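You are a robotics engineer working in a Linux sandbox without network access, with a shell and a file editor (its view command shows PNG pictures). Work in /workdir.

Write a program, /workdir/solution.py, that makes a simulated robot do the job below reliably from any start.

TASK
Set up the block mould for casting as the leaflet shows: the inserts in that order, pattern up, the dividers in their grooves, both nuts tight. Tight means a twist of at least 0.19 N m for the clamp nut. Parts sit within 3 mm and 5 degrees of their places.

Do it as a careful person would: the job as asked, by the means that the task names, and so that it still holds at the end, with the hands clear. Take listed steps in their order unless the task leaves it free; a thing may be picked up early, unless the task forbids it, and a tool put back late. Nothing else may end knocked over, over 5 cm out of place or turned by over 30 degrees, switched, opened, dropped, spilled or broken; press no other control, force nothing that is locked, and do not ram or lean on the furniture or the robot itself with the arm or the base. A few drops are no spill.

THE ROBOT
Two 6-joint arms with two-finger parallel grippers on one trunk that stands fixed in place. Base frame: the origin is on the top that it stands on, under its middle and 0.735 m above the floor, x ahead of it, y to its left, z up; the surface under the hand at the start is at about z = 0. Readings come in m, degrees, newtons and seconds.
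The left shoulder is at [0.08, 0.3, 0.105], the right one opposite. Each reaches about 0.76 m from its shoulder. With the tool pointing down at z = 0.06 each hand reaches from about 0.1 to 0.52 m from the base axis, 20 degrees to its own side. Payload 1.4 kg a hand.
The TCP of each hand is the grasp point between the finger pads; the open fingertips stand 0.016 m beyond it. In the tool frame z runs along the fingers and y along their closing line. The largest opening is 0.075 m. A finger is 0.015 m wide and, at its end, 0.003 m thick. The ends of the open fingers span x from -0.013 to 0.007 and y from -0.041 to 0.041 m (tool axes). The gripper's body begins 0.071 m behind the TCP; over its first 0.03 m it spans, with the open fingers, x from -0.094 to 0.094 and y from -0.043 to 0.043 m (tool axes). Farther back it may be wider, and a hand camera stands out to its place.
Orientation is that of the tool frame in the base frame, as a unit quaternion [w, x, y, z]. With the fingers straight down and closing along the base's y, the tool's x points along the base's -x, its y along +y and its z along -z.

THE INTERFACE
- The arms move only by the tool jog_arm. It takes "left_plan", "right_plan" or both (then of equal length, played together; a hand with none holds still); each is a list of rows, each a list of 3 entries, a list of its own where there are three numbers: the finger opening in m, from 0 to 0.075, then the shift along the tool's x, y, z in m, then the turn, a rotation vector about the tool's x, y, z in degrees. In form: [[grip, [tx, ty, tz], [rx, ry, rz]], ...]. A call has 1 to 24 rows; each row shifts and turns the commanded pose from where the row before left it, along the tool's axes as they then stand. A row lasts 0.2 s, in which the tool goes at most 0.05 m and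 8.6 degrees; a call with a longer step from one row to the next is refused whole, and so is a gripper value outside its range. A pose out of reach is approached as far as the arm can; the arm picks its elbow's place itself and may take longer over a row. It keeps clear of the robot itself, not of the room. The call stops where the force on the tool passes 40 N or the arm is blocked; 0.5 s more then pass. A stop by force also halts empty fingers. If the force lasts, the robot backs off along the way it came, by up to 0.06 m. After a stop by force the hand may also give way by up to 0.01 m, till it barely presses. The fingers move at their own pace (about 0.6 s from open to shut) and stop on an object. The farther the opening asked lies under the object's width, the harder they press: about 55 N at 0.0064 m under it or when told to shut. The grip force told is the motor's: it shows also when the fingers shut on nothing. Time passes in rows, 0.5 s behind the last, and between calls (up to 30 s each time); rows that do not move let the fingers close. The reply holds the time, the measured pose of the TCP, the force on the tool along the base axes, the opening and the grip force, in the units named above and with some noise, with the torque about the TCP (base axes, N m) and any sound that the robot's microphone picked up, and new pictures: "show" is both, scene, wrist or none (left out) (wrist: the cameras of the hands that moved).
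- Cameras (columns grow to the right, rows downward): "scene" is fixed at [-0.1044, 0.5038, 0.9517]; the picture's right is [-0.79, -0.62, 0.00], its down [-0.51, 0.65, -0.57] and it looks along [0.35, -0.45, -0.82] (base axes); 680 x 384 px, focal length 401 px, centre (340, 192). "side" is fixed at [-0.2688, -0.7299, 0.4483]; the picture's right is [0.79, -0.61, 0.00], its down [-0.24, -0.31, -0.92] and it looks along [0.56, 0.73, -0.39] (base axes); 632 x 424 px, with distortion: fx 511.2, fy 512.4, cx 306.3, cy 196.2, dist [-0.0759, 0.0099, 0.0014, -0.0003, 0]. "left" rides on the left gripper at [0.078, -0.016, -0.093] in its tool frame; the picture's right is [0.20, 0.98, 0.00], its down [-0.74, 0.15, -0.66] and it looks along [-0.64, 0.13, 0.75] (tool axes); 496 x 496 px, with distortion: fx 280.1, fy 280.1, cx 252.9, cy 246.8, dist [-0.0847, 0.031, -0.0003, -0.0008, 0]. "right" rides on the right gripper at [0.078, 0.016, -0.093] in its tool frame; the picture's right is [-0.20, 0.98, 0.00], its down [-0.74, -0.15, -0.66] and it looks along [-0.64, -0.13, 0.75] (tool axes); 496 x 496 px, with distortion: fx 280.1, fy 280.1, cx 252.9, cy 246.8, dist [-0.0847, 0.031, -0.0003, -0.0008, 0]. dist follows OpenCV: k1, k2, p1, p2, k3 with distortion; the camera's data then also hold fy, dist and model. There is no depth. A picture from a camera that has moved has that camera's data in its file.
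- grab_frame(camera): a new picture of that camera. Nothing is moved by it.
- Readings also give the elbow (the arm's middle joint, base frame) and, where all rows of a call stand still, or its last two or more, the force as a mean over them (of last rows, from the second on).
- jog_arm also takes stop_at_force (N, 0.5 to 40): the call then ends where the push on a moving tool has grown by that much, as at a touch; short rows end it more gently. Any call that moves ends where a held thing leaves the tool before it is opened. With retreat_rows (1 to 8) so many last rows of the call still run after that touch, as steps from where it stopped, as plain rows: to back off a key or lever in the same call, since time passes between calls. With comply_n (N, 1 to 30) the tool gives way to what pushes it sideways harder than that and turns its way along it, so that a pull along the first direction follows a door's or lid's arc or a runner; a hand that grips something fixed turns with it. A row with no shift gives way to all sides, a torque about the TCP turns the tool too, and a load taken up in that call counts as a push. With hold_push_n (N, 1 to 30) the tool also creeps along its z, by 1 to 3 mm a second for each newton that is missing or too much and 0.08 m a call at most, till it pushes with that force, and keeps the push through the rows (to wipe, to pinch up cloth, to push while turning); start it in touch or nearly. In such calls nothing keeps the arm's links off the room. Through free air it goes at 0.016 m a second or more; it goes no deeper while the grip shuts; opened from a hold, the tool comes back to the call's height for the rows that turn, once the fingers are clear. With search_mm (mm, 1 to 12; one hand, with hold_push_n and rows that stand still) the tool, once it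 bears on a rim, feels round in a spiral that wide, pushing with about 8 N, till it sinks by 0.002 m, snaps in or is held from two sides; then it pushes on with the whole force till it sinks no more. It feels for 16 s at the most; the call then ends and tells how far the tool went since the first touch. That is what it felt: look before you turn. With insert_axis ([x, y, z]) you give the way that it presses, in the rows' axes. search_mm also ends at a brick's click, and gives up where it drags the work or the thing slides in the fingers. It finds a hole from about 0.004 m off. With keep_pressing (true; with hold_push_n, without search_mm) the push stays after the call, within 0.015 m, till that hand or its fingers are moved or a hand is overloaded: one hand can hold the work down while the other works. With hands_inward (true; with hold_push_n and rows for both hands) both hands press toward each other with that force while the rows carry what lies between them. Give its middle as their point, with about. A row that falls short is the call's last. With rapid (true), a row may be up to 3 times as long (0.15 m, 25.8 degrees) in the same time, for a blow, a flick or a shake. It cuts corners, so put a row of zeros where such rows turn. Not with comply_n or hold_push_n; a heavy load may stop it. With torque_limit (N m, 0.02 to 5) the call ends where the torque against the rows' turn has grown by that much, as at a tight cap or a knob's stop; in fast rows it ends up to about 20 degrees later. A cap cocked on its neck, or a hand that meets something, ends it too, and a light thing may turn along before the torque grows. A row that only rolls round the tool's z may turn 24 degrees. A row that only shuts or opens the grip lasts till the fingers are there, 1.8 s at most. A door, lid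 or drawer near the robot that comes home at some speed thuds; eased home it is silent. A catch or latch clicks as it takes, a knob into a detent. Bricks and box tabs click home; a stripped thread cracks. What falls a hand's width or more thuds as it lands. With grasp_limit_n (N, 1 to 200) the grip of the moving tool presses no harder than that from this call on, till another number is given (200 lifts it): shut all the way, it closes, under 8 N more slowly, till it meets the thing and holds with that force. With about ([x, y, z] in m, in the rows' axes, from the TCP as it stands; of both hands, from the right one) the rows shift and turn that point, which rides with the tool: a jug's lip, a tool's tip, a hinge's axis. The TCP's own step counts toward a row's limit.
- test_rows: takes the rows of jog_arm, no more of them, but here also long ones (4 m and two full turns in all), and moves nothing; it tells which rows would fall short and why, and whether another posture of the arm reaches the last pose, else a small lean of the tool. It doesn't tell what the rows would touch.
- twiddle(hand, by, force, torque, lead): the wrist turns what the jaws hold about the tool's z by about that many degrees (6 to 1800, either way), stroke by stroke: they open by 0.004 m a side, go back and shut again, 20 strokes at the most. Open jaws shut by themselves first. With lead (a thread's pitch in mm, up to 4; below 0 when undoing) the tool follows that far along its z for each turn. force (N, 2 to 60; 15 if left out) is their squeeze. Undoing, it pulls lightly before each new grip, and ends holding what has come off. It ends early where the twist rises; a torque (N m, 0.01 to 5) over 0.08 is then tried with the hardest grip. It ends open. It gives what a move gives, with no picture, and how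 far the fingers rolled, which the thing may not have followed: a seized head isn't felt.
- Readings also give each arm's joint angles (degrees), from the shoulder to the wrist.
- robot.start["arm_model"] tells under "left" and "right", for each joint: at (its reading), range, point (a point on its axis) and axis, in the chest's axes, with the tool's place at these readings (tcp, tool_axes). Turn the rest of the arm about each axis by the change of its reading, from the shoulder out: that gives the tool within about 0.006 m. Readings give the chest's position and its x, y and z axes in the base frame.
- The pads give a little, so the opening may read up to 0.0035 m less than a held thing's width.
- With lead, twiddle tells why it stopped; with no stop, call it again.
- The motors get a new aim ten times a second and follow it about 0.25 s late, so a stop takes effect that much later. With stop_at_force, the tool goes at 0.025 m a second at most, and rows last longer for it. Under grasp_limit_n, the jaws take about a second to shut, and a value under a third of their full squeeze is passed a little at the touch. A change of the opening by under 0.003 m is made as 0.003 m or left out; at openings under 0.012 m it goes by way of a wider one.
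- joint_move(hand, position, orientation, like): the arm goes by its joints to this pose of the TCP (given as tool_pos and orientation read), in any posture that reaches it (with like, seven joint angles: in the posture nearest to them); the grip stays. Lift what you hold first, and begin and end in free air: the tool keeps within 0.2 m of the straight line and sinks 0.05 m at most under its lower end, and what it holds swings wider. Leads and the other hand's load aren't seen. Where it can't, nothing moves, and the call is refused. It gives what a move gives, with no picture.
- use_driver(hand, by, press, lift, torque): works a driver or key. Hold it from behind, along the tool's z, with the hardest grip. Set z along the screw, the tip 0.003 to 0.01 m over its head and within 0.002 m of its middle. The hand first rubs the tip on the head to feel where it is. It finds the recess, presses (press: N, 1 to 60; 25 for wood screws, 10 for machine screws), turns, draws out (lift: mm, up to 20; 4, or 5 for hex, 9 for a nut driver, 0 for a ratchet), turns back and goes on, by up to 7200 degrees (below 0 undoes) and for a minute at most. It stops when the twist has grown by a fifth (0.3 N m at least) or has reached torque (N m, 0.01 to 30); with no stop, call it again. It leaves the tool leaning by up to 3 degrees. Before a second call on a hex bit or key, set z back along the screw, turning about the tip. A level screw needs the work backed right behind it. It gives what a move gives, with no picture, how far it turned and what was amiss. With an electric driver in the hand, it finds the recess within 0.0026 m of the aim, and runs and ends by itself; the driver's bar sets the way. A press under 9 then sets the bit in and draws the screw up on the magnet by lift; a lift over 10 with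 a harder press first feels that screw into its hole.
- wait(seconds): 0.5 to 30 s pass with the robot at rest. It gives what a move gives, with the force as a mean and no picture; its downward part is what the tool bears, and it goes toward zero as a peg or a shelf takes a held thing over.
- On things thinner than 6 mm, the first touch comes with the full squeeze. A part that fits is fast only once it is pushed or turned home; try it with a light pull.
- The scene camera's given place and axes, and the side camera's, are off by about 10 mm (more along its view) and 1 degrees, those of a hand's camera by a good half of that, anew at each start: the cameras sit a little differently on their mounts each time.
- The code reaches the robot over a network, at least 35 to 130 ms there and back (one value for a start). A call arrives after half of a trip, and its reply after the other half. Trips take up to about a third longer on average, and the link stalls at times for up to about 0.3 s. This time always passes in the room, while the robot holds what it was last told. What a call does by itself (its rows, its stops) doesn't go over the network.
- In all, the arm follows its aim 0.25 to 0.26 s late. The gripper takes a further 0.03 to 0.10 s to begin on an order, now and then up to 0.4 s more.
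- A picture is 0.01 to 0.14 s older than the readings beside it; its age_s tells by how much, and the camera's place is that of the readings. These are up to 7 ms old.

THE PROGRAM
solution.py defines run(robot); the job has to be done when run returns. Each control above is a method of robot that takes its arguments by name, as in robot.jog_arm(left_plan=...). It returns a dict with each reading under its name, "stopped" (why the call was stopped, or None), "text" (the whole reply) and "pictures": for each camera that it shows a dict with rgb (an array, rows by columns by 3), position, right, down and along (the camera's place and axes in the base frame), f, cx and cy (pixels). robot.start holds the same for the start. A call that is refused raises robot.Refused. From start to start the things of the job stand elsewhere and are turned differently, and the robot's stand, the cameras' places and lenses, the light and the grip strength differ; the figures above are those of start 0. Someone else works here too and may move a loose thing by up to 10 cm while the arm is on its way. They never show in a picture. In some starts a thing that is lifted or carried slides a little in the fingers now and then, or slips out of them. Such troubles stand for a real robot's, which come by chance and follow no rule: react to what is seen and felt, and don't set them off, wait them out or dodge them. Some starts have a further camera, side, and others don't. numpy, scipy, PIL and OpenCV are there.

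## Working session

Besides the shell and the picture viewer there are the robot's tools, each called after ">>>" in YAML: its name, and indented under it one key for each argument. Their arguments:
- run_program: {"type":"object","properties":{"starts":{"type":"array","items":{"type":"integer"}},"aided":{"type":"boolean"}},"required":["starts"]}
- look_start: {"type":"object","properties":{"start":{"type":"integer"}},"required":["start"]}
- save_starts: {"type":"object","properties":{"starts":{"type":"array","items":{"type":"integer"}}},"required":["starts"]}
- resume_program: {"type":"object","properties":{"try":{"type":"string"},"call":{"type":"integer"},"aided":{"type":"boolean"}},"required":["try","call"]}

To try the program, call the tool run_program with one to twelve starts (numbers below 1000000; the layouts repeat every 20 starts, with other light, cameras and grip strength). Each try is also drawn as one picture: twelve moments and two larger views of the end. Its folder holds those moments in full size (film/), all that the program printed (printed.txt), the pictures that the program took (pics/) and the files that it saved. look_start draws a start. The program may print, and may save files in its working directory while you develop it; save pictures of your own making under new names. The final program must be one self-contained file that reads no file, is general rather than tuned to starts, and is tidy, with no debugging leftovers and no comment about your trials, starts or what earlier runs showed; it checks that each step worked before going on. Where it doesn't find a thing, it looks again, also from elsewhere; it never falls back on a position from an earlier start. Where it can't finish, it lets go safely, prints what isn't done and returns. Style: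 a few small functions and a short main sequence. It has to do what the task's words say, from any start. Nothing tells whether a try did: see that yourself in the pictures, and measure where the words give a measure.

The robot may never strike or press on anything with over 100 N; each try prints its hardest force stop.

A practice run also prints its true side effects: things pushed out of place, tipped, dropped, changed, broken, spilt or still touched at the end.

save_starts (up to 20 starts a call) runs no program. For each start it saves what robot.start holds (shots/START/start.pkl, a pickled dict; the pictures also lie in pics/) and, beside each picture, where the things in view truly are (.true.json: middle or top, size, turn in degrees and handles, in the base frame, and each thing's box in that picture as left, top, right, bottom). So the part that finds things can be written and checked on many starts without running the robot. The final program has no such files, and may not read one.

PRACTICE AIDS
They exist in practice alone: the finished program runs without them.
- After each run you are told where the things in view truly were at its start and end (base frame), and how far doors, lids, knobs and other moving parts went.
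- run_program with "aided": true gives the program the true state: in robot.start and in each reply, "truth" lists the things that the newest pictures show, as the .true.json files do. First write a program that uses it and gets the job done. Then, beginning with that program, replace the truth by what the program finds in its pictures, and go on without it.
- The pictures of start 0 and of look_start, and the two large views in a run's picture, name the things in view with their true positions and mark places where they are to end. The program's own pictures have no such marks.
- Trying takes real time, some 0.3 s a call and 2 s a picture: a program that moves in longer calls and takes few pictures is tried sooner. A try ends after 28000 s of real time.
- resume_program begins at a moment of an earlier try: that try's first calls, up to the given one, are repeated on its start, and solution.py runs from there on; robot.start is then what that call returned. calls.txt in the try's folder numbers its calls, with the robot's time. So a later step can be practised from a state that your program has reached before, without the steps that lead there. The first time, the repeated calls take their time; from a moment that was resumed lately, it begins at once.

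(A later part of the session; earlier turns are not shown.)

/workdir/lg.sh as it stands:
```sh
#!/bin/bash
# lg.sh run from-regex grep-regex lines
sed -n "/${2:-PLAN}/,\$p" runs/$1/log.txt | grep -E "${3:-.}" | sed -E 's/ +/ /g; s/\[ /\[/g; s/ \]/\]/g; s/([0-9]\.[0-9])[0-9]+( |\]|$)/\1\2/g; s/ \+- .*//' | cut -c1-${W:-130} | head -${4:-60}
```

>>> run_program:
  starts: [52,46,47,24,42,60,61,63,65,68,69,70]
  aided: true

```text
start 52: the program ran to its end; ended at 219 s after 116 calls; force stops 0; side effects: none; picture: runs/030_start52/film.png
truly, at the start (base frame, m): flower insert middle [0.216, 0.362, 0.018], turned -37.0 degrees; pyramid insert middle [0.207, 0.279, 0.016], turned -11.0 degrees; ring insert middle [0.192, 0.189, 0.014], turned 137.0 degrees; grooved rail middle [0.378, 0.376, 0.029], turned 100.0 degrees; clamp bar middle [0.43, -0.34, 0.021], turned -91.0 degrees; grooved rail middle [0.568, 0.246, 0.029], turned 22.0 degrees; clamp bar middle [0.49, -0.34, 0.021], turned -89.0 degrees; divider middle [0.31, -0.255, 0.029], turned -90.0 degrees; divider middle [0.31, -0.3, 0.029], turned -90.0 degrees; divider middle [0.31, -0.345, 0.029], turned -90.0 degrees; divider middle [0.31, -0.39, 0.029], turned -90.0 degrees; clamp nut middle [0.282, -0.151, 0.017], turned -95.0 degrees; clamp nut middle [0.364, -0.499, 0.011], turned 59.0 degrees; block mould work board middle [0.4, -0.04, 0.011], turned -90.0 degrees; mould base middle [0.38, -0.04, 0.045], turned -90.0 degrees; leaflet middle [0.7, -0.057, 0.133], turned -92.0 degrees
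truly, at the end (base frame, m): flower insert middle [0.216, 0.362, 0.018], turned -37.0 degrees; pyramid insert middle [0.207, 0.279, 0.016], turned -11.0 degrees; ring insert middle [0.192, 0.189, 0.014], turned 137.0 degrees; grooved rail middle [0.416, -0.041, 0.042], turned 90.0 degrees; clamp bar middle [0.43, -0.34, 0.021], turned -91.0 degrees; grooved rail middle [0.568, 0.246, 0.029], turned 22.0 degrees; clamp bar middle [0.49, -0.34, 0.021], turned -89.0 degrees; divider middle [0.31, -0.255, 0.029], turned -90.0 degrees; divider middle [0.31, -0.3, 0.029], turned -90.0 degrees; divider middle [0.31, -0.345, 0.029], turned -90.0 degrees; divider middle [0.31, -0.39, 0.029], turned -90.0 degrees; clamp nut middle [0.282, -0.151, 0.017], turned -95.0 degrees; clamp nut middle [0.364, -0.499, 0.011], turned 59.0 degrees; mould base middle [0.38, -0.04, 0.045], turned -90.0 degrees; block mould work board middle [0.4, -0.04, 0.011], turned -90.0 degrees; leaflet middle [0.7, -0.057, 0.133], turned -92.0 degrees
EXC

start 46: the program ran to its end; ended at 288 s after 137 calls; force stops 0; side effects: none; picture: runs/030_start46/film.png
truly, at the start (base frame, m): flower insert middle [0.263, 0.05, 0.019], turned 117.0 degrees; pyramid insert middle [0.127, 0.111, 0.01], turned -106.0 degrees; ring insert middle [0.217, 0.312, 0.018], turned 162.0 degrees; grooved rail middle [0.558, 0.231, 0.029], turned -95.0 degrees; clamp bar middle [0.43, -0.39, 0.021], turned -91.0 degrees; grooved rail middle [0.488, 0.155, 0.029], turned 88.0 degrees; clamp bar middle [0.49, -0.39, 0.021], turned -89.0 degrees; divider middle [0.31, -0.305, 0.029], turned -90.0 degrees; divider middle [0.31, -0.35, 0.029], turned -90.0 degrees; divider middle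 [0.31, -0.395, 0.029], turned -90.0 degrees; divider middle [0.31, -0.44, 0.029], turned -90.0 degrees; clamp nut middle [0.306, -0.257, 0.017], turned 5.0 degrees; clamp nut middle [0.367, -0.339, 0.017], turned -97.0 degrees; block mould work board middle [0.4, -0.09, 0.011], turned -90.0 degrees; mould base middle [0.38, -0.09, 0.045], turned -90.0 degrees; leaflet middle [0.698, -0.129, 0.133], turned -89.0 degrees
truly, at the end (base frame, m): flower insert middle [0.263, 0.05, 0.019], turned 117.0 degrees; pyramid insert middle [0.127, 0.111, 0.01], turned -106.0 degrees; ring insert middle [0.217, 0.312, 0.018], turned 162.0 degrees; grooved rail middle [0.558, 0.231, 0.029], turned -94.0 degrees; clamp bar middle [0.43, -0.39, 0.021], turned -91.0 degrees; grooved rail middle [0.416, -0.091, 0.042], turned 90.0 degrees; clamp bar middle [0.49, -0.39, 0.021], turned -89.0 degrees; divider middle [0.31, -0.305, 0.029], turned -90.0 degrees; divider middle [0.31, -0.35, 0.029], turned -90.0 degrees; divider middle [0.31, -0.395, 0.029], turned -90.0 degrees; divider middle [0.31, -0.44, 0.029], turned -90.0 degrees; clamp nut middle [0.306, -0.257, 0.017], turned 5.0 degrees; clamp nut middle [0.367, -0.339, 0.017], turned -97.0 degrees; mould base middle [0.38, -0.09, 0.045], turned -90.0 degrees; block mould work board middle [0.4, -0.09, 0.011], turned -90.0 degrees; leaflet middle [0.698, -0.129, 0.133], turned -89.0 degrees
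EXC

start 47: the program ran to its end; ended at 222 s after 118 calls; force stops 0; side effects: none; picture: runs/030_start47/film.png
truly, at the start (base frame, m): flower insert middle [0.228, 0.5, 0.019], turned 36.0 degrees; pyramid insert middle [0.167, 0.325, 0.018], turned 155.0 degrees; ring insert middle [0.199, 0.125, 0.019], turned 173.0 degrees; grooved rail middle [0.333, 0.451, 0.029], turned -104.0 degrees; clamp bar middle [0.38, -0.14, 0.021], turned -91.0 degrees; grooved rail middle [0.498, 0.492, 0.029], turned 90.0 degrees; clamp bar middle [0.44, -0.14, 0.021], turned -89.0 degrees; divider middle [0.26, -0.055, 0.029], turned -90.0 degrees; divider middle [0.26, -0.1, 0.029], turned -90.0 degrees; divider middle [0.26, -0.145, 0.029], turned -90.0 degrees; divider middle [0.26, -0.19, 0.029], turned -90.0 degrees; clamp nut middle [0.092, 0.04, 0.008], turned -4.0 degrees; clamp nut middle [0.399, -0.302, 0.011], turned 177.0 degrees; mould base middle [0.33, 0.16, 0.045], turned -90.0 degrees; block mould work board middle [0.35, 0.16, 0.011], turned -90.0 degrees; leaflet middle [0.648, 0.065, 0.133], turned -89.0 degrees
truly, at the end (base frame, m): flower insert middle [0.228, 0.5, 0.019], turned 36.0 degrees; pyramid insert middle [0.167, 0.325, 0.018], turned 155.0 degrees; ring insert middle [0.199, 0.125, 0.019], turned 173.0 degrees; grooved rail middle [0.367, 0.159, 0.042], turned 90.0 degrees; clamp bar middle [0.38, -0.14, 0.021], turned -91.0 degrees; grooved rail middle [0.498, 0.492, 0.029], turned 90.0 degrees; clamp bar middle [0.44, -0.14, 0.021], turned -89.0 degrees; divider middle [0.26, -0.055, 0.029], turned -90.0 degrees; divider middle [0.26, -0.1, 0.029], turned -90.0 degrees; divider middle [0.26, -0.145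, 0.029], turned -90.0 degrees; divider middle [0.26, -0.19, 0.029], turned -90.0 degrees; clamp nut middle [0.092, 0.04, 0.008], turned -4.0 degrees; clamp nut middle [0.399, -0.302, 0.011], turned 177.0 degrees; mould base middle [0.33, 0.16, 0.045], turned -90.0 degrees; block mould work board middle [0.35, 0.16, 0.011], turned -90.0 degrees; leaflet middle [0.648, 0.065, 0.133], turned -89.0 degrees
EXC

start 24: the program ran to its end; ended at 240 s after 125 calls; force stops 0; side effects: none; picture: runs/030_start24/film.png
truly, at the start (base frame, m): flower insert middle [0.215, 0.085, 0.017], turned 64.0 degrees; pyramid insert middle [0.27, 0.285, 0.019], turned 101.0 degrees; ring insert middle [0.308, 0.15, 0.019], turned -151.0 degrees; grooved rail middle [0.409, 0.276, 0.029], turned 81.0 degrees; clamp bar middle [0.43, -0.39, 0.021], turned -91.0 degrees; grooved rail middle [0.51, 0.222, 0.029], turned 76.0 degrees; clamp bar middle [0.49, -0.39, 0.021], turned -89.0 degrees; divider middle [0.31, -0.305, 0.029], turned -90.0 degrees; divider middle [0.31, -0.35, 0.029], turned -90.0 degrees; divider middle [0.31, -0.395, 0.029], turned -90.0 degrees; divider middle [0.31, -0.44, 0.029], turned -90.0 degrees; clamp nut middle [0.186, -0.466, 0.008], turned -102.0 degrees; clamp nut middle [0.579, -0.393, 0.017], turned -4.0 degrees; mould base middle [0.38, -0.09, 0.045], turned -90.0 degrees; block mould work board middle [0.4, -0.09, 0.011], turned -90.0 degrees
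truly, at the end (base frame, m): flower insert middle [0.215, 0.085, 0.017], turned 64.0 degrees; pyramid insert middle [0.27, 0.285, 0.019], turned 101.0 degrees; ring insert middle [0.308, 0.15, 0.019], turned -151.0 degrees; grooved rail middle [0.417, -0.09, 0.042], turned 90.0 degrees; clamp bar middle [0.43, -0.39, 0.021], turned -91.0 degrees; grooved rail middle [0.51, 0.222, 0.029], turned 76.0 degrees; clamp bar middle [0.49, -0.39, 0.021], turned -89.0 degrees; divider middle [0.31, -0.305, 0.029], turned -90.0 degrees; divider middle [0.31, -0.35, 0.029], turned -90.0 degrees; divider middle [0.31, -0.395, 0.029], turned -90.0 degrees; divider middle [0.31, -0.44, 0.029], turned -90.0 degrees; clamp nut middle [0.186, -0.466, 0.008], turned -102.0 degrees; clamp nut middle [0.579, -0.393, 0.017], turned -4.0 degrees; mould base middle [0.38, -0.09, 0.045], turned -90.0 degrees; block mould work board middle [0.4, -0.09, 0.011], turned -90.0 degrees; leaflet middle [0.706, -0.107, 0.133], turned -88.0 degrees
EXC

start 42: the program ran to its end; ended at 332 s after 216 calls; force stops 0; side effects: none; picture: runs/030_start42/film.png
truly, at the start (base frame, m): flower insert middle [0.163, 0.191, 0.01], turned -86.0 degrees; pyramid insert middle [0.227, 0.343, 0.019], turned -43.0 degrees; ring insert middle [0.216, 0.429, 0.018], turned -146.0 degrees; grooved rail middle [0.405, 0.275, 0.029], turned -104.0 degrees; clamp bar middle [0.43, -0.29, 0.021], turned -91.0 degrees; grooved rail middle [0.561, 0.309, 0.029], turned -101.0 degrees; clamp bar middle [0.49, -0.29, 0.021], turned -89.0 degrees; divider middle [0.31, -0.205, 0.029], turned -90.0 degrees; divider middle [0.31, -0.25, 0.029], turned -90.0 degrees; divider middle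 [0.31, -0.295, 0.029], turned -90.0 degrees; divider middle [0.31, -0.34, 0.029], turned -90.0 degrees; clamp nut middle [0.222, -0.371, 0.017], turned -88.0 degrees; clamp nut middle [0.342, -0.4, 0.017], turned -90.0 degrees; mould base middle [0.38, 0.01, 0.045], turned -90.0 degrees; block mould work board middle [0.4, 0.01, 0.011], turned -90.0 degrees; leaflet middle [0.705, 0.01, 0.133], turned -90.0 degrees
truly, at the end (base frame, m): flower insert middle [0.163, 0.191, 0.01], turned -86.0 degrees; pyramid insert middle [0.227, 0.343, 0.019], turned -43.0 degrees; ring insert middle [0.216, 0.429, 0.018], turned -146.0 degrees; grooved rail middle [0.417, 0.01, 0.042], turned 90.0 degrees; clamp bar middle [0.43, -0.29, 0.021], turned -91.0 degrees; grooved rail middle [0.561, 0.309, 0.029], turned -101.0 degrees; clamp bar middle [0.49, -0.29, 0.021], turned -89.0 degrees; divider middle [0.31, -0.205, 0.029], turned -90.0 degrees; divider middle [0.31, -0.25, 0.029], turned -90.0 degrees; divider middle [0.31, -0.295, 0.029], turned -90.0 degrees; divider middle [0.31, -0.34, 0.029], turned -90.0 degrees; clamp nut middle [0.222, -0.371, 0.017], turned -88.0 degrees; clamp nut middle [0.342, -0.4, 0.017], turned -90.0 degrees; mould base middle [0.38, 0.01, 0.045], turned -90.0 degrees; block mould work board middle [0.4, 0.01, 0.011], turned -90.0 degrees; leaflet middle [0.705, 0.01, 0.133], turned -90.0 degrees
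EXC

start 60: the program ran to its end; ended at 221 s after 120 calls; force stops 0; side effects: none; picture: runs/030_start60/film.png
truly, at the start (base frame, m): flower insert middle [0.171, 0.205, 0.019], turned -82.0 degrees; pyramid insert middle [0.162, 0.373, 0.017], turned 146.0 degrees; ring insert middle [0.15, -0.075, 0.014], turned 90.0 degrees; grooved rail middle [0.341, 0.423, 0.029], turned -85.0 degrees; clamp bar middle [0.38, -0.29, 0.021], turned -91.0 degrees; grooved rail middle [0.506, 0.352, 0.029], turned 165.0 degrees; clamp bar middle [0.44, -0.29, 0.021], turned -89.0 degrees; divider middle [0.26, -0.205, 0.029], turned -90.0 degrees; divider middle [0.26, -0.25, 0.029], turned -90.0 degrees; divider middle [0.26, -0.295, 0.029], turned -90.0 degrees; divider middle [0.26, -0.34, 0.029], turned -90.0 degrees; clamp nut middle [0.16, -0.415, 0.01], turned 81.0 degrees; clamp nut middle [0.355, -0.449, 0.011], turned -164.0 degrees; mould base middle [0.33, 0.01, 0.045], turned -90.0 degrees; block mould work board middle [0.35, 0.01, 0.011], turned -90.0 degrees; leaflet middle [0.653, -0.005, 0.133], turned -90.0 degrees
truly, at the end (base frame, m): flower insert middle [0.171, 0.205, 0.019], turned -82.0 degrees; pyramid insert middle [0.162, 0.373, 0.017], turned 146.0 degrees; ring insert middle [0.15, -0.075, 0.014], turned 90.0 degrees; grooved rail middle [0.341, 0.423, 0.029], turned -85.0 degrees; clamp bar middle [0.38, -0.29, 0.021], turned -91.0 degrees; grooved rail middle [0.367, 0.011, 0.042], turned 90.0 degrees; clamp bar middle [0.44, -0.29, 0.021], turned -89.0 degrees; divider middle [0.26, -0.205, 0.029], turned -90.0 degrees; divider middle [0.26, -0.25, 0.029], turned -90.0 degrees; divider middle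 [0.26, -0.295, 0.029], turned -90.0 degrees; divider middle [0.26, -0.34, 0.029], turned -90.0 degrees; clamp nut middle [0.16, -0.415, 0.01], turned 81.0 degrees; clamp nut middle [0.355, -0.449, 0.011], turned -164.0 degrees; mould base middle [0.33, 0.01, 0.045], turned -90.0 degrees; block mould work board middle [0.35, 0.01, 0.011], turned -90.0 degrees; leaflet middle [0.653, -0.005, 0.133], turned -90.0 degrees
EXC

start 61: the program ran to its end; ended at 225 s after 114 calls; force stops 0; side effects: none; picture: runs/030_start61/film.png
truly, at the start (base frame, m): flower insert middle [0.246, 0.635, 0.019], turned -19.0 degrees; pyramid insert middle [0.142, 0.534, 0.01], turned -73.0 degrees; ring insert middle [0.264, 0.25, 0.019], turned 15.0 degrees; grooved rail middle [0.544, 0.554, 0.029], turned -98.0 degrees; clamp bar middle [0.43, -0.09, 0.021], turned -91.0 degrees; grooved rail middle [0.385, 0.502, 0.029], turned 86.0 degrees; clamp bar middle [0.49, -0.09, 0.021], turned -89.0 degrees; divider middle [0.31, -0.005, 0.029], turned -90.0 degrees; divider middle [0.31, -0.05, 0.029], turned -90.0 degrees; divider middle [0.31, -0.095, 0.029], turned -90.0 degrees; divider middle [0.31, -0.14, 0.029], turned -90.0 degrees; clamp nut middle [0.242, -0.176, 0.017], turned -152.0 degrees; clamp nut middle [0.342, -0.238, 0.017], turned 124.0 degrees; mould base middle [0.38, 0.21, 0.045], turned -90.0 degrees; block mould work board middle [0.4, 0.21, 0.011], turned -90.0 degrees; leaflet middle [0.701, 0.168, 0.133], turned -87.0 degrees
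truly, at the end (base frame, m): flower insert middle [0.246, 0.635, 0.019], turned -19.0 degrees; pyramid insert middle [0.142, 0.534, 0.01], turned -73.0 degrees; ring insert middle [0.264, 0.25, 0.019], turned 15.0 degrees; grooved rail middle [0.416, 0.209, 0.042], turned 90.0 degrees; clamp bar middle [0.43, -0.09, 0.021], turned -91.0 degrees; grooved rail middle [0.385, 0.502, 0.029], turned 86.0 degrees; clamp bar middle [0.49, -0.09, 0.021], turned -89.0 degrees; divider middle [0.31, -0.005, 0.029], turned -90.0 degrees; divider middle [0.31, -0.05, 0.029], turned -90.0 degrees; divider middle [0.31, -0.095, 0.029], turned -90.0 degrees; divider middle [0.31, -0.14, 0.029], turned -90.0 degrees; clamp nut middle [0.242, -0.176, 0.017], turned -152.0 degrees; clamp nut middle [0.342, -0.238, 0.017], turned 124.0 degrees; mould base middle [0.38, 0.21, 0.045], turned -90.0 degrees; block mould work board middle [0.4, 0.21, 0.011], turned -90.0 degrees; leaflet middle [0.701, 0.168, 0.133], turned -87.0 degrees
EXC

start 63: the program ran to its end; ended at 200 s after 109 calls; force stops 0; side effects: none; picture: runs/030_start63/film.png
truly, at the start (base frame, m): flower insert middle [0.131, 0.177, 0.01], turned -26.0 degrees; pyramid insert middle [0.234, 0.391, 0.019], turned -180.0 degrees; ring insert middle [0.276, 0.141, 0.019], turned 105.0 degrees; grooved rail middle [0.343, 0.376, 0.029], turned 104.0 degrees; clamp bar middle [0.38, -0.34, 0.021], turned -91.0 degrees; grooved rail middle [0.46, 0.246, 0.029], turned 69.0 degrees; clamp bar middle [0.44, -0.34, 0.021], turned -89.0 degrees; divider middle [0.26, -0.255, 0.029], turned -90.0 degrees; divider middle [0.26, -0.3, 0.029], turned -90.0 degrees; divider middle [0.26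, -0.345, 0.029], turned -90.0 degrees; divider middle [0.26, -0.39, 0.029], turned -90.0 degrees; clamp nut middle [0.173, -0.476, 0.017], turned 123.0 degrees; clamp nut middle [0.325, -0.298, 0.017], turned 123.0 degrees; block mould work board middle [0.35, -0.04, 0.011], turned -90.0 degrees; mould base middle [0.33, -0.04, 0.045], turned -90.0 degrees; leaflet middle [0.654, -0.066, 0.133], turned -87.0 degrees
truly, at the end (base frame, m): flower insert middle [0.131, 0.177, 0.01], turned -26.0 degrees; pyramid insert middle [0.234, 0.391, 0.019], turned -180.0 degrees; ring insert middle [0.276, 0.141, 0.019], turned 105.0 degrees; grooved rail middle [0.375, 0.382, 0.02], turned 104.0 degrees; clamp bar middle [0.38, -0.34, 0.021], turned -91.0 degrees; grooved rail middle [0.366, -0.041, 0.042], turned 90.0 degrees; clamp bar middle [0.44, -0.34, 0.021], turned -89.0 degrees; divider middle [0.26, -0.255, 0.029], turned -90.0 degrees; divider middle [0.26, -0.3, 0.029], turned -90.0 degrees; divider middle [0.26, -0.345, 0.029], turned -90.0 degrees; divider middle [0.26, -0.39, 0.029], turned -90.0 degrees; clamp nut middle [0.173, -0.476, 0.017], turned 123.0 degrees; clamp nut middle [0.325, -0.298, 0.017], turned 123.0 degrees; mould base middle [0.33, -0.04, 0.045], turned -90.0 degrees; block mould work board middle [0.35, -0.04, 0.011], turned -90.0 degrees; leaflet middle [0.654, -0.066, 0.133], turned -87.0 degrees
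EXC

start 65: the program ran to its end; ended at 215 s after 115 calls; force stops 0; side effects: none; picture: runs/030_start65/film.png
truly, at the start (base frame, m): flower insert middle [0.241, 0.232, 0.019], turned 75.0 degrees; pyramid insert middle [0.15, 0.445, 0.015], turned -107.0 degrees; ring insert middle [0.175, 0.365, 0.019], turned 163.0 degrees; grooved rail middle [0.346, 0.474, 0.029], turned -64.0 degrees; clamp bar middle [0.38, -0.24, 0.021], turned -91.0 degrees; grooved rail middle [0.506, 0.304, 0.029], turned 102.0 degrees; clamp bar middle [0.44, -0.24, 0.021], turned -89.0 degrees; divider middle [0.26, -0.155, 0.029], turned -90.0 degrees; divider middle [0.26, -0.2, 0.029], turned -90.0 degrees; divider middle [0.26, -0.245, 0.029], turned -90.0 degrees; divider middle [0.26, -0.29, 0.029], turned -90.0 degrees; clamp nut middle [0.289, -0.124, 0.017], turned 176.0 degrees; clamp nut middle [0.49, -0.308, 0.017], turned -38.0 degrees; mould base middle [0.33, 0.06, 0.045], turned -90.0 degrees; block mould work board middle [0.35, 0.06, 0.011], turned -90.0 degrees; leaflet middle [0.655, 0.06, 0.133], turned -90.0 degrees
truly, at the end (base frame, m): flower insert middle [0.241, 0.232, 0.019], turned 75.0 degrees; pyramid insert middle [0.15, 0.445, 0.015], turned -107.0 degrees; ring insert middle [0.175, 0.365, 0.019], turned 163.0 degrees; grooved rail middle [0.346, 0.474, 0.029], turned -64.0 degrees; clamp bar middle [0.38, -0.24, 0.021], turned -91.0 degrees; grooved rail middle [0.367, 0.06, 0.042], turned 90.0 degrees; clamp bar middle [0.44, -0.24, 0.021], turned -89.0 degrees; divider middle [0.26, -0.155, 0.029], turned -90.0 degrees; divider middle [0.26, -0.2, 0.029], turned -90.0 degrees; divider middle [0.26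, -0.245, 0.029], turned -90.0 degrees; divider middle [0.26, -0.29, 0.029], turned -90.0 degrees; clamp nut middle [0.49, -0.308, 0.017], turned -38.0 degrees; mould base middle [0.33, 0.06, 0.045], turned -90.0 degrees; block mould work board middle [0.35, 0.06, 0.011], turned -90.0 degrees; leaflet middle [0.655, 0.06, 0.133], turned -90.0 degrees
EXC

start 68: the program ran to its end; ended at 219 s after 116 calls; force stops 0; side effects: none; picture: runs/030_start68/film.png
truly, at the start (base frame, m): flower insert middle [0.277, 0.255, 0.019], turned -13.0 degrees; pyramid insert middle [0.197, 0.481, 0.019], turned 20.0 degrees; ring insert middle [0.207, 0.036, 0.019], turned -93.0 degrees; grooved rail middle [0.352, 0.355, 0.029], turned -89.0 degrees; clamp bar middle [0.38, -0.24, 0.021], turned -91.0 degrees; grooved rail middle [0.448, 0.345, 0.029], turned -79.0 degrees; clamp bar middle [0.44, -0.24, 0.021], turned -89.0 degrees; divider middle [0.26, -0.155, 0.029], turned -90.0 degrees; divider middle [0.26, -0.2, 0.029], turned -90.0 degrees; divider middle [0.26, -0.245, 0.029], turned -90.0 degrees; divider middle [0.26, -0.29, 0.029], turned -90.0 degrees; clamp nut middle [0.146, -0.357, 0.013], turned -99.0 degrees; clamp nut middle [0.39, -0.4, 0.01], turned -10.0 degrees; mould base middle [0.33, 0.06, 0.045], turned -90.0 degrees; block mould work board middle [0.35, 0.06, 0.011], turned -90.0 degrees; leaflet middle [0.656, 0.045, 0.133], turned -90.0 degrees
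truly, at the end (base frame, m): flower insert middle [0.277, 0.255, 0.019], turned -13.0 degrees; pyramid insert middle [0.197, 0.481, 0.019], turned 20.0 degrees; ring insert middle [0.207, 0.036, 0.019], turned -93.0 degrees; grooved rail middle [0.367, 0.06, 0.042], turned 90.0 degrees; clamp bar middle [0.38, -0.24, 0.021], turned -91.0 degrees; grooved rail middle [0.448, 0.345, 0.029], turned -79.0 degrees; clamp bar middle [0.44, -0.24, 0.021], turned -89.0 degrees; divider middle [0.26, -0.155, 0.029], turned -90.0 degrees; divider middle [0.26, -0.2, 0.029], turned -90.0 degrees; divider middle [0.26, -0.245, 0.029], turned -90.0 degrees; divider middle [0.26, -0.29, 0.029], turned -90.0 degrees; clamp nut middle [0.146, -0.357, 0.013], turned -99.0 degrees; clamp nut middle [0.39, -0.4, 0.01], turned -10.0 degrees; mould base middle [0.33, 0.06, 0.045], turned -90.0 degrees; block mould work board middle [0.35, 0.06, 0.011], turned -90.0 degrees; leaflet middle [0.656, 0.045, 0.133], turned -90.0 degrees
EXC

start 69: the program ran to its end; ended at 225 s after 121 calls; force stops 0; side effects: none; picture: runs/030_start69/film.png
truly, at the start (base frame, m): flower insert middle [0.224, 0.365, 0.019], turned 9.0 degrees; pyramid insert middle [0.221, 0.477, 0.019], turned -32.0 degrees; ring insert middle [0.209, 0.243, 0.016], turned -169.0 degrees; grooved rail middle [0.425, 0.399, 0.029], turned -94.0 degrees; clamp bar middle [0.43, -0.24, 0.021], turned -91.0 degrees; grooved rail middle [0.567, 0.343, 0.029], turned -23.0 degrees; clamp bar middle [0.49, -0.24, 0.021], turned -89.0 degrees; divider middle [0.31, -0.155, 0.029], turned -90.0 degrees; divider middle [0.31, -0.2, 0.029], turned -90.0 degrees; divider middle [0.31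, -0.245, 0.029], turned -90.0 degrees; divider middle [0.31, -0.29, 0.029], turned -90.0 degrees; clamp nut middle [0.221, -0.4, 0.01], turned 97.0 degrees; clamp nut middle [0.381, -0.331, 0.017], turned 138.0 degrees; mould base middle [0.38, 0.06, 0.045], turned -90.0 degrees; block mould work board middle [0.4, 0.06, 0.011], turned -90.0 degrees; leaflet middle [0.705, 0.06, 0.133], turned -90.0 degrees
truly, at the end (base frame, m): flower insert middle [0.224, 0.365, 0.019], turned 9.0 degrees; pyramid insert middle [0.221, 0.477, 0.019], turned -31.0 degrees; ring insert middle [0.209, 0.243, 0.016], turned -169.0 degrees; grooved rail middle [0.416, 0.06, 0.042], turned 90.0 degrees; clamp bar middle [0.43, -0.24, 0.021], turned -91.0 degrees; grooved rail middle [0.567, 0.343, 0.029], turned -23.0 degrees; clamp bar middle [0.49, -0.24, 0.021], turned -89.0 degrees; divider middle [0.31, -0.155, 0.029], turned -90.0 degrees; divider middle [0.31, -0.2, 0.029], turned -90.0 degrees; divider middle [0.31, -0.245, 0.029], turned -90.0 degrees; divider middle [0.31, -0.29, 0.029], turned -90.0 degrees; clamp nut middle [0.221, -0.4, 0.01], turned 97.0 degrees; clamp nut middle [0.381, -0.331, 0.017], turned 138.0 degrees; mould base middle [0.38, 0.06, 0.045], turned -90.0 degrees; block mould work board middle [0.4, 0.06, 0.011], turned -90.0 degrees; leaflet middle [0.705, 0.06, 0.133], turned -90.0 degrees
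EXC

start 70: the program ran to its end; ended at 240 s after 120 calls; force stops 0; side effects: none; picture: runs/030_start70/film.png
truly, at the start (base frame, m): flower insert middle [0.272, 0.506, 0.019], turned 50.0 degrees; pyramid insert middle [0.177, 0.547, 0.019], turned 117.0 degrees; ring insert middle [0.212, 0.037, 0.019], turned 41.0 degrees; grooved rail middle [0.352, 0.405, 0.029], turned -89.0 degrees; clamp bar middle [0.38, -0.19, 0.021], turned -91.0 degrees; grooved rail middle [0.411, 0.372, 0.029], turned 94.0 degrees; clamp bar middle [0.44, -0.19, 0.021], turned -89.0 degrees; divider middle [0.26, -0.105, 0.029], turned -90.0 degrees; divider middle [0.26, -0.15, 0.029], turned -90.0 degrees; divider middle [0.26, -0.195, 0.029], turned -90.0 degrees; divider middle [0.26, -0.24, 0.029], turned -90.0 degrees; clamp nut middle [0.206, -0.278, 0.017], turned -95.0 degrees; clamp nut middle [0.377, -0.334, 0.017], turned -54.0 degrees; mould base middle [0.33, 0.11, 0.045], turned -90.0 degrees; block mould work board middle [0.35, 0.11, 0.011], turned -90.0 degrees; leaflet middle [0.652, 0.069, 0.133], turned -89.0 degrees
truly, at the end (base frame, m): flower insert middle [0.272, 0.506, 0.019], turned 50.0 degrees; pyramid insert middle [0.177, 0.547, 0.019], turned 117.0 degrees; ring insert middle [0.212, 0.037, 0.019], turned 41.0 degrees; grooved rail middle [0.367, 0.11, 0.042], turned 90.0 degrees; clamp bar middle [0.38, -0.19, 0.021], turned -91.0 degrees; grooved rail middle [0.411, 0.372, 0.029], turned 94.0 degrees; clamp bar middle [0.44, -0.19, 0.021], turned -89.0 degrees; divider middle [0.26, -0.105, 0.029], turned -90.0 degrees; divider middle [0.26, -0.15, 0.029], turned -90.0 degrees; divider middle [0.26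, -0.195, 0.029], turned -90.0 degrees; divider middle [0.26, -0.24, 0.029], turned -90.0 degrees; clamp nut middle [0.206, -0.278, 0.017], turned -95.0 degrees; clamp nut middle [0.377, -0.334, 0.017], turned -54.0 degrees; mould base middle [0.33, 0.11, 0.045], turned -90.0 degrees; block mould work board middle [0.35, 0.11, 0.011], turned -90.0 degrees; leaflet middle [0.652, 0.069, 0.133], turned -89.0 degrees
EXC
```

```bash
cd /workdir; tail -14 runs/030_start63/log.txt | cut -c1-200; for s in 63 52 42; do echo == $s; W=150 ./lg.sh 030_start$s 'CHECKPOINT 0' '^ *(PLAN|DROP|RESULT|TROUBLE|SOUND|CHECK|seen|closed)' 22; done
```

```text
   v38 rail n167 0.66 [-0.03 -0.54  0.02  0.1  -0.4  -0.15] +- [0.07 0.4  0.59 0.26 0.37 0.06]
RESULT rail v38 0.67 0.73 proud -8.7 [  3.64 -44.29 -17.32   4.13  -3.14   0.06] TRUE [-0.  -1.   0.5] tilt 0 dyaw 0.0
Traceback (most recent call last):
  File "solution.py", line 1860, in run
    try: _run(robot)
         ~~~~^^^^^^^
  File "solution.py", line 1851, in run
    install(c,kind,[p for k,p in STEPS[i:] if k is kind]);DEV.save(c,'%d %s'%(i+1,kind.name));print('ok',kind.name,round(c.working.reply['time_s']) if c.working else '')
                                                          ~~~~~~~~^^^^^^^^^^^^^^^^^^^^^^^^^^^
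  File "solution.py", line 1796, in save
    pickle.dump(st,open('ck%d.pkl'%s.robot.calls,'wb'));s.log('CHECKPOINT',name,'call',s.robot.calls,'t',max(a.reply['time_s'] for a in cell.arms))
    ~~~~~~~~~~~^^^^^^^^^^^^^^^^^^^^^^^^^^^^^^^^^^^^^^^^
_pickle.PicklingError: Can't pickle <class '<run_path>.Kind'>: import of module '<run_path>' failed

== 63
CHECKPOINT 0 ready call 61 t 110.5
PLAN rail (True, 'left', array([-2. , 4.6 , 37.55, 119.84, 119.84, -14.7]), array([379.34, -69.89, 21.5 , 0. , 0. , 0.3]))
 closed 21.7 51.1 [0.0 0. -0.0 -0. 0.1 -0.]
DROPPED rail 135.1
TROUBLE dev drop TRUE [38.6 9.1 -43.5] tilt 90 dyaw 0.1
 seen v32 rail 0.8 0.7 tilt 91 0 TRUE [0. -6.4 -0.2] tilt 90 dyaw -39.6
 seen v32 rail 0.9 0.7 tilt 1 1 TRUE [-0.2 -6.1 2.8] tilt 0 dyaw -0.3
PLAN rail (True, 'left', array([-2. , 4.6 , 37.55, 119.84, 119.84, -14.7]), array([379.34, -69.89, 21.5 , 0. , 0. , 0.3]))
 closed 21.6 50.9 [-0.1 0. 1.2 -0. -0.1 -0.]
RESULT rail v38 0.6 0.7 proud -8.7 [3.6 -44.2 -17.3 4.1 -3.1 0.0] TRUE [-0. -1. 0.5] tilt 0 dyaw 0.0
== 52
CHECKPOINT 0 ready call 59 t 110.7
PLAN rail (True, 'left', array([-2. , 8.17, 37.12, 111.63, 111.63, -27.8]), array([420.15, -31.12, 21.5 , 0. , 0. , 2.6]))
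 closed 21.5 54.2 [-0.1 0. -1.1 0. -0.0 -0.]
DROPPED rail 142.0
TROUBLE dev drop TRUE [-6.7 -2.6 -36.7] tilt 0 dyaw 2.5
 seen v31 rail 0.8 0.7 tilt 0 0 TRUE [-0.1 -4.9 1.6] tilt 0 dyaw -0.2
 seen v31 rail 0.9 0.7 tilt 0 1 TRUE [-1.8 -5.8 3.5] tilt 0 dyaw -0.2
PLAN rail (True, 'left', array([-2. , 50.17, 37.12, 111.63, 111.63, -27.8]), array([420.15, -31.12, 21.5 , 0. , 0. , 2.6]))
 closed 21.5 54.2 [-0.1 0. 0.1 0. -0.2 0.]
RESULT rail v38 0.8 0.6 proud -0.6 [-0.3 0.7 -9.8 4.5 -0.9 -0.6] TRUE [-0. -1. 0.5] tilt 0 dyaw 0.0
== 42
CHECKPOINT 0 ready call 158 t 228.5
PLAN rail (True, 'left', array([-2. , 8.17, 37.12, 111.63, 111.63, -27.8]), array([418. , 21.02, 21.5 , 0. , 0. , 1.9]))
 closed 21.7 59.2 [-0.1 0. -0.4 0. -0.0 0.]
DROPPED rail 250.8
TROUBLE dev drop TRUE [-4.7 -2.2 -31.6] tilt 0 dyaw -1.2
 seen v75 rail 0.8 0.8 tilt 1 0 TRUE [-0.7 -2.6 2.4] tilt 0 dyaw -0.7
 seen v75 rail 0.9 0.7 tilt 1 1 TRUE [-1.7 -3.1 2.9] tilt 0 dyaw 0.5
PLAN rail (True, 'left', array([-2. , 48.43, 37.46, 115.82, 115.82, -21.4]), array([418. , 21.02, 21.5 , 0. , 0. , 1.9]))
 closed 21.3 58.8 [0.4 0. 0.2 -0. -0.1 -0.]
RESULT rail v83 0.7 0.6 proud -0.5 [0.9 0.8 -2.3 0.8 0.1 0.2] TRUE [1. -0. 0.5] tilt 0 dyaw 0.0
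```

```bash
cd /workdir; wc -l src/* dev/*; cat build.py; cat src/z_main.py; cat dev/devlog.py; cat dev/tdrop.py
```

```text
    85 src/a_core.py
    96 src/b_shapes.py
    34 src/c_links.py
   157 src/c_parts.py
   227 src/d_view.py
   194 src/e_arm.py
   152 src/f_cell.py
   198 src/f_search.py
   121 src/g_plan.py
   289 src/h_act.py
    75 src/i_nut.py
   130 src/z_main.py
    36 dev/base.py
    33 dev/common.py
    68 dev/devlog.py
    21 dev/e1.py
    47 dev/e2.py
    33 dev/e3.py
    42 dev/e4.py
    31 dev/kin.py
    18 dev/m1.py
    29 dev/m2.py
    25 dev/n1.py
    46 dev/n2.py
    29 dev/n3.py
    14 dev/p1.py
    15 dev/p2.py
    12 dev/r1.py
    20 dev/r2.py
    35 dev/s1.py
    27 dev/tdrop.py
  2339 total
"""build.py [dev main file | final]"""
import sys,glob,re
arg=sys.argv[1] if len(sys.argv)>1 else None
files=sorted(glob.glob('src/[a-y]_*.py'))
s=''.join(open(f).read() for f in files)
if arg=='final':
    s+=open('src/z_main.py').read()
    s=''.join(l for l in s.splitlines(True) if '#dev' not in l)
else:
    s+=open('src/z_main.py').read() if glob.glob('src/z_main.py') else ''
    s+='\n'+open('dev/devlog.py').read()
    if arg: s+='\n'+open(arg).read()
    s+='''
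_run=run
def run(robot):
    robot=DEV.robot=Counter(robot)
    try: _run(robot)
    except Exception:
        import traceback;DEV.log(traceback.format_exc());print('EXC')
    finally: DEV.dump()
'''
open('solution.py','w').write(s)
compile(s,'solution.py','exec');print(len(s.splitlines()),'lines')


# ---------------------------------------------------------------- the job

STEPS = ([(kind, shift(0, y * MM, -4 * MM)) for kind, y in zip(INSERTS, POCKETS_Y)]
         + [(RAIL, turn("z", side) @ shift(POST_X * MM)) for side in (0, 180)]
         + [(DIVIDER, shift(0, y * MM)) for y in GROOVES_Y]
         + [(kind, shift(x * MM, 0, z * MM)) for kind, z in ((BAR, 40), (NUT, 48)) for x in (POST_X, -POST_X)])


def get_ready(cell):
    for arm in cell.arms:
        park(cell, arm)
    for arm in cell.arms:
        take_bearings(cell, arm)
        survey(cell, arm, KINDS, [arm.solve(around(arm, *stop)) for stop in SURVEY])
    for kind in KINDS:
        search(cell, kind)


def free_hand(cell):
    """After trouble: puts back what is still held, opens the fingers and lifts the hand."""
    arm, hold, cell.hold = cell.working, cell.hold, None
    with contextlib.suppress(Trouble):
        if hold and hold.firm:
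            hold.put_back()
    with contextlib.suppress(Trouble):
        if arm:
            arm.command, arm.lag = None, np.zeros(6)
            arm.set_grip(min(arm.opening + 10 * MM, WIDE_OPEN))
            arm.follow([raised(arm, arm.joints, arm.body(arm.grip), 0.11)])


def bring(cell, part, move, goal):
    """One attempt to seat a part or, where no grasp allows that, to move it to a better place."""
    DEV.log("PLAN", part.kind.name, move and (move.direct, move.arm.side, to_step(move.grasp) * U, to_step(move.target) * U))  #dev
    if move is None:
        raise Trouble("the %s cannot be reached" % part.kind.name)
    hold = pick(cell, move.arm, part, move.grasp)
    if hold and move.direct:
        seat(hold, goal, move.target)
        confirm(cell, move.arm, part, move.target)
    elif hold:
        hold.set_down(move.target)
        if part.kind is DIVIDER:
            cell.stands.append(part.pose)
        elif part.kind is NUT or tilt_of(move.target) > 10:
            find_again(cell, part)


def dropped_in(cell, part, goal):
    """Looks whether a part that was lost over its place has come to sit in it."""
    middle = (goal @ part.kind.middle)[:3, 3]
    if norm((part.middle - middle)[:2]) < 15 * MM:
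        arm = nearest_arm(cell, middle)
        for joints in views_of(cell, arm, middle, [(0.18, (0, 30, -30))]):
            with contextlib.suppress(Trouble):
                go_and_look(cell, arm, joints) and confirm(cell, arm, part, goal, least=0.55)
    return part.placed


def install(cell, kind, places):
    """Brings a part of a kind to the first of the places, and returns it."""
    for _ in range(15):
        if not cell.spare(kind):
            search(cell, kind)
        goals = cell.plate @ np.array(places)
        part, move = choose(cell, kind, goals)
        pose, middle = part.pose, part.middle
        try:
            bring(cell, part, move, goals[0])
        except Trouble as trouble:
            DEV.log("TROUBLE", trouble, DEV.true(part))  #dev
            cell.failures += [(move.arm.side, pose @ move.grasp)] if move else []
            cell.phantoms.append((part.kind.name, middle))
            cell.upset.add(part.kind)
            free_hand(cell)
            find_mould_again(cell)
            if not (part.kind is kind and dropped_in(cell, part, goals[0])):
                find_again(cell, part)
        if part.placed:
            return part
    raise Trouble("the %s could not be placed" % kind.name)


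def fasten(cell, nut, place):
    """Tightens a nut, and puts it on again if it has come off its stud."""
    for _ in range(3):
        nut.placed = False
        try:
            tighten(cell, nut, cell.plate @ place)
            nut.placed = True
            return
        except Trouble as trouble:
            DEV.log("TROUBLE", trouble, DEV.true(nut))  #dev
            free_hand(cell)
        find_mould_again(cell)
        if not dropped_in(cell, nut, cell.plate @ place):
            find_again(cell, nut)
            nut = install(cell, NUT, [place])
    raise Trouble("the nut could not be tightened")


def work(cell, done):
    """Seats the parts in their order and tightens the nuts; what is finished joins the list."""
    for index, (kind, _) in enumerate(STEPS):
        if index < len(done): continue  #dev
        done.append(install(cell, kind, [place for other, place in STEPS[index:] if other is kind]))
        DEV.save(cell, "%d %s" % (len(done), kind.name))  #dev
    for nut, (_, place) in zip(done[-2:], STEPS[-2:]):
        fasten(cell, nut, place)
        done.append(nut)
        DEV.save(cell, "%d tight" % len(done))  #dev


def run(robot):
    cell, done = Cell(robot), []
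    try:
        get_ready(cell)
        DEV.ready(cell)  #dev
        work(cell, done)
        print("The mould is set up.")
    except Exception as trouble:
        import traceback; DEV.log(traceback.format_exc())  #dev
        jobs = ["seating a " + kind.name for kind, _ in STEPS] + ["tightening a nut"] * 2
        print("Stopped: %s. Not done: %s." % (trouble, ", ".join(jobs[len(done):])))
        free_hand(cell)
    with contextlib.suppress(Trouble):
        if cell.working:
            park(cell, cell.working)
import pickle,time
class Dev:
    def __init__(s): s.views=[];s.f=None;s.robot=None;s.tag=''
    def log(s,*a):
        if s.f is None: s.f=open('log.txt','w')
        print(*a,file=s.f,flush=True)
    def view(s,arm,view,picture):
        p={k:v for k,v in picture.items() if k!='rgb'}
        view.n=len(s.views)
        cv2.imwrite('v%03d.png'%view.n,picture['rgb'][...,::-1])
        s.views.append(dict(n=view.n,side=arm.side,picture=p,camera=view.camera.copy(),pose=arm.pose,joints=arm.joints,reading=arm.reading,opening=arm.opening,tag=s.tag,plate=s.cell and s.cell.plate,base=s.base,grey=arm.grey,parts=[(KINDS.index(p.kind),p.pose,p.placed) for p in (s.cell.parts if s.cell else [])],truth=s.truth,time=arm.reply['time_s'],errors=arm.errors.copy(),matches=[]))
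        view.rec=s.views[-1]
    quiet=False;truth=None;limit=2000
    frame=np.eye(4);cell=None;base=None
    def true(s,part,ref=None):
        if not s.truth or s.cell is None or s.cell.plate is None: return ''
        ts=[t for t in s.truth if KN.get(t['name']) is part.kind]
        if not ts: return 'TRUE ?'
        F=s.cell.plate@inv(shift(*s.base['centre'][:2],PLATE_TOP)@turn('z',s.base['yaw']+90))
        cs=carry(F,np.array([t['centre'] for t in ts]));i=norm(cs-part.middle,axis=1).argmin();t=ts[i]
        ref=part.pose if ref is None else ref
        c=(ref@part.kind.middle)[:3,3]+[0,0,.0006*(part.kind in INSERTS)]
        yaw=yaw_of((inv(F)@ref)[:,0]);per={RAIL:360,BAR:180,DIVIDER:180}.get(part.kind,90)
        return 'TRUE %s tilt %s'%((s.cell.plate[:3,:3].T@(cs[i]-c)*1e3).round(1),t.get('tilt'))+('' if part.kind is NUT else ' dyaw %.1f'%((t['yaw']-90-yaw+per/2)%per-per/2))
    def ready(s,cell):
        s.log('PLATE',cell.plate[:3,3],yaw_of(cell.plate[:,0]),s.base and s.base['centre'])
        keep,s.truth=s.truth,s.robot.start.get('truth')
        for p in sorted(cell.parts,key=lambda p:p.kind.name): s.log('KNOWN',p.kind.name,'%.2f tilt %.0f'%(p.fit,tilt_of(p.pose)),s.true(p))
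        s.truth=keep;s.save(cell,'0 ready')
    def match(s,view,name,m,shape,hiders):
        if s.quiet or not hasattr(view,'rec') or 'run' in view.rec: return
        L=view.lines(shape,hiders)
        view.rec['matches'].append((name,view.pixels(L.mean(1)).astype(np.float32) if len(L) else np.zeros((0,2)),m.share))
        s.log('   v%d %s n%d %.2f'%(view.n,name,m.count,m.share),m.step*m.spread*U,'+-',m.doubt*U)
    def save(s,cell,name):
        st=dict(plate=cell.plate,parts=[(KINDS.index(p.kind),p.pose,p.fit,p.placed) for p in cell.parts],arms=[{k:v for k,v in vars(a).items() if k not in('robot',)} for a in cell.arms],extra={k:v for k,v in vars(cell).items() if k not in('plate','parts','arms','hold','working')},working=cell.working and cell.arms.index(cell.working))
        pickle.dump(st,open('ck%d.pkl'%s.robot.calls,'wb'));s.log('CHECKPOINT',name,'call',s.robot.calls,'t',max(a.reply['time_s'] for a in cell.arms))
    def restore(s,robot,path):
        st=pickle.load(open(path,'rb'));c=Cell.__new__(Cell);c.plate=st['plate'];c.parts=[];c.arms=[];c.stands=[];vars(c).update(st['extra'])
        for k,pose,fit,placed in st['parts']:
            c.parts.append(Part(KINDS[k],pose,fit));c.parts[-1].placed=placed
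        for d in st['arms']:
            a=Arm.__new__(Arm);vars(a).update(d);a.robot=robot;c.arms.append(a)
        c.hold=None;c.working=None if st['working'] is None else c.arms[st['working']];s.cell=c
        for a in c.arms: a.note(robot.start)
        return c
    def jog(s,arm,rows,options):
        r=arm.reply
        if r['stopped'] or set(options)-{'grasp_limit_n','torque_limit','rapid'}: s.log('  jog',arm.side,len(rows),options,'F',r[arm.side+'_contact_force'],'t',r['time_s'],'|',r['stopped'],' / '.join(l for l in r['text'].splitlines() if not l.startswith(('left_','right_','time_s','chest','truth')))[:500])
        if 'sound' in r['text'] or 'heard' in r['text']: s.log('  SOUND',[l for l in r['text'].splitlines() if 'sound' in l or 'heard' in l])
        if 'out of reach' in r['text']: s.log('  OUT OF REACH',arm.side,arm.joints,[l[55:170] for l in r['text'].splitlines() if 'out of reach' in l])
    def take(s,truth):
        s.truth=truth;s.base=next((t for t in truth if t['name']=='mould base'),s.base)
    def dump(s): pickle.dump(s.views,open('views.pkl','wb'))
DEV=Dev()
np.set_printoptions(precision=2,suppress=True,linewidth=170)
U=np.array([1e3,1e3,1e3,1,1,1])
class Counter:
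    def __init__(s,robot): s._r=robot;s.calls=0;s.start=robot.start;s.Refused=robot.Refused;robot.start.get('truth') and (DEV.take(robot.start['truth']),pickle.dump(robot.start['truth'],open('truth.pkl','wb')))
    def __getattr__(s,n):
        f=getattr(s._r,n)
        def g(**k):
            s.calls+=1;r=f(**k)
            if r.get('time_s',0)>DEV.limit: DEV.limit=1e9;raise RuntimeError('dev time cap')
            if r.get('truth'): DEV.take(r['truth'])
            return r
        return g
KN={'flower insert':INSERTS[0],'pyramid insert':INSERTS[1],'ring insert':INSERTS[2],'grooved rail':RAIL,'clamp bar':BAR,'clamp nut':NUT,'divider':DIVIDER}
_seat=seat;_dropped=set()
def seat(hold,goal,target):
    kind,arm=hold.part.kind,hold.arm
    if kind in (RAIL,DIVIDER) and kind not in _dropped:
        _dropped.add(kind);rng=np.random.default_rng(int(abs(arm.foot[0])*1e6+arm.reply['time_s']*10))
        if kind is RAIL:
            for a in rng.permutation([38,-38]):
                p=shift(z=.02)@hold.pose@kind.middle@turn('y',a)@inv(kind.middle)
                if arm.margin(arm.solve(hold.hand_for(p)))>0: break
            arm.glide(hold.hand_for(p))
        else:
            f=rng.uniform(.05,.75);a=arm.solve(hold.hand_for(shift(z=.07-hold.pose[2,3])@hold.pose));b=arm.solve(hold.hand_for(shift(z=.075)@target))
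            arm.glide(arm.pose_at(a));arm.follow([a+(b-a)*f+arm.lag]);DEV.log('f',f)
        hold.pose;arm.set_grip(WIDE_OPEN if kind is RAIL else .014);arm.set_grip(arm.grip)
        DEV.log('DROPPED',kind.name,arm.reply['time_s'])
        raise Trouble('dev drop')
    return _seat(hold,goal,target)
def run(robot):
    c=Cell(robot);get_ready(c);DEV.ready(c);DEV.limit=1300
    for i in (3,4,11,12,5):
        kind=STEPS[i][0]
        try:
            install(c,kind,[p for k,p in STEPS[i:] if k is kind]);DEV.save(c,'%d %s'%(i+1,kind.name));print('ok',kind.name,round(c.working.reply['time_s']) if c.working else '')
        except Trouble as t:
            print('FAIL',kind.name,t);DEV.log('FAIL',t);free_hand(c)
    DEV.limit=1e9
    if c.working: park(c,c.working)
```

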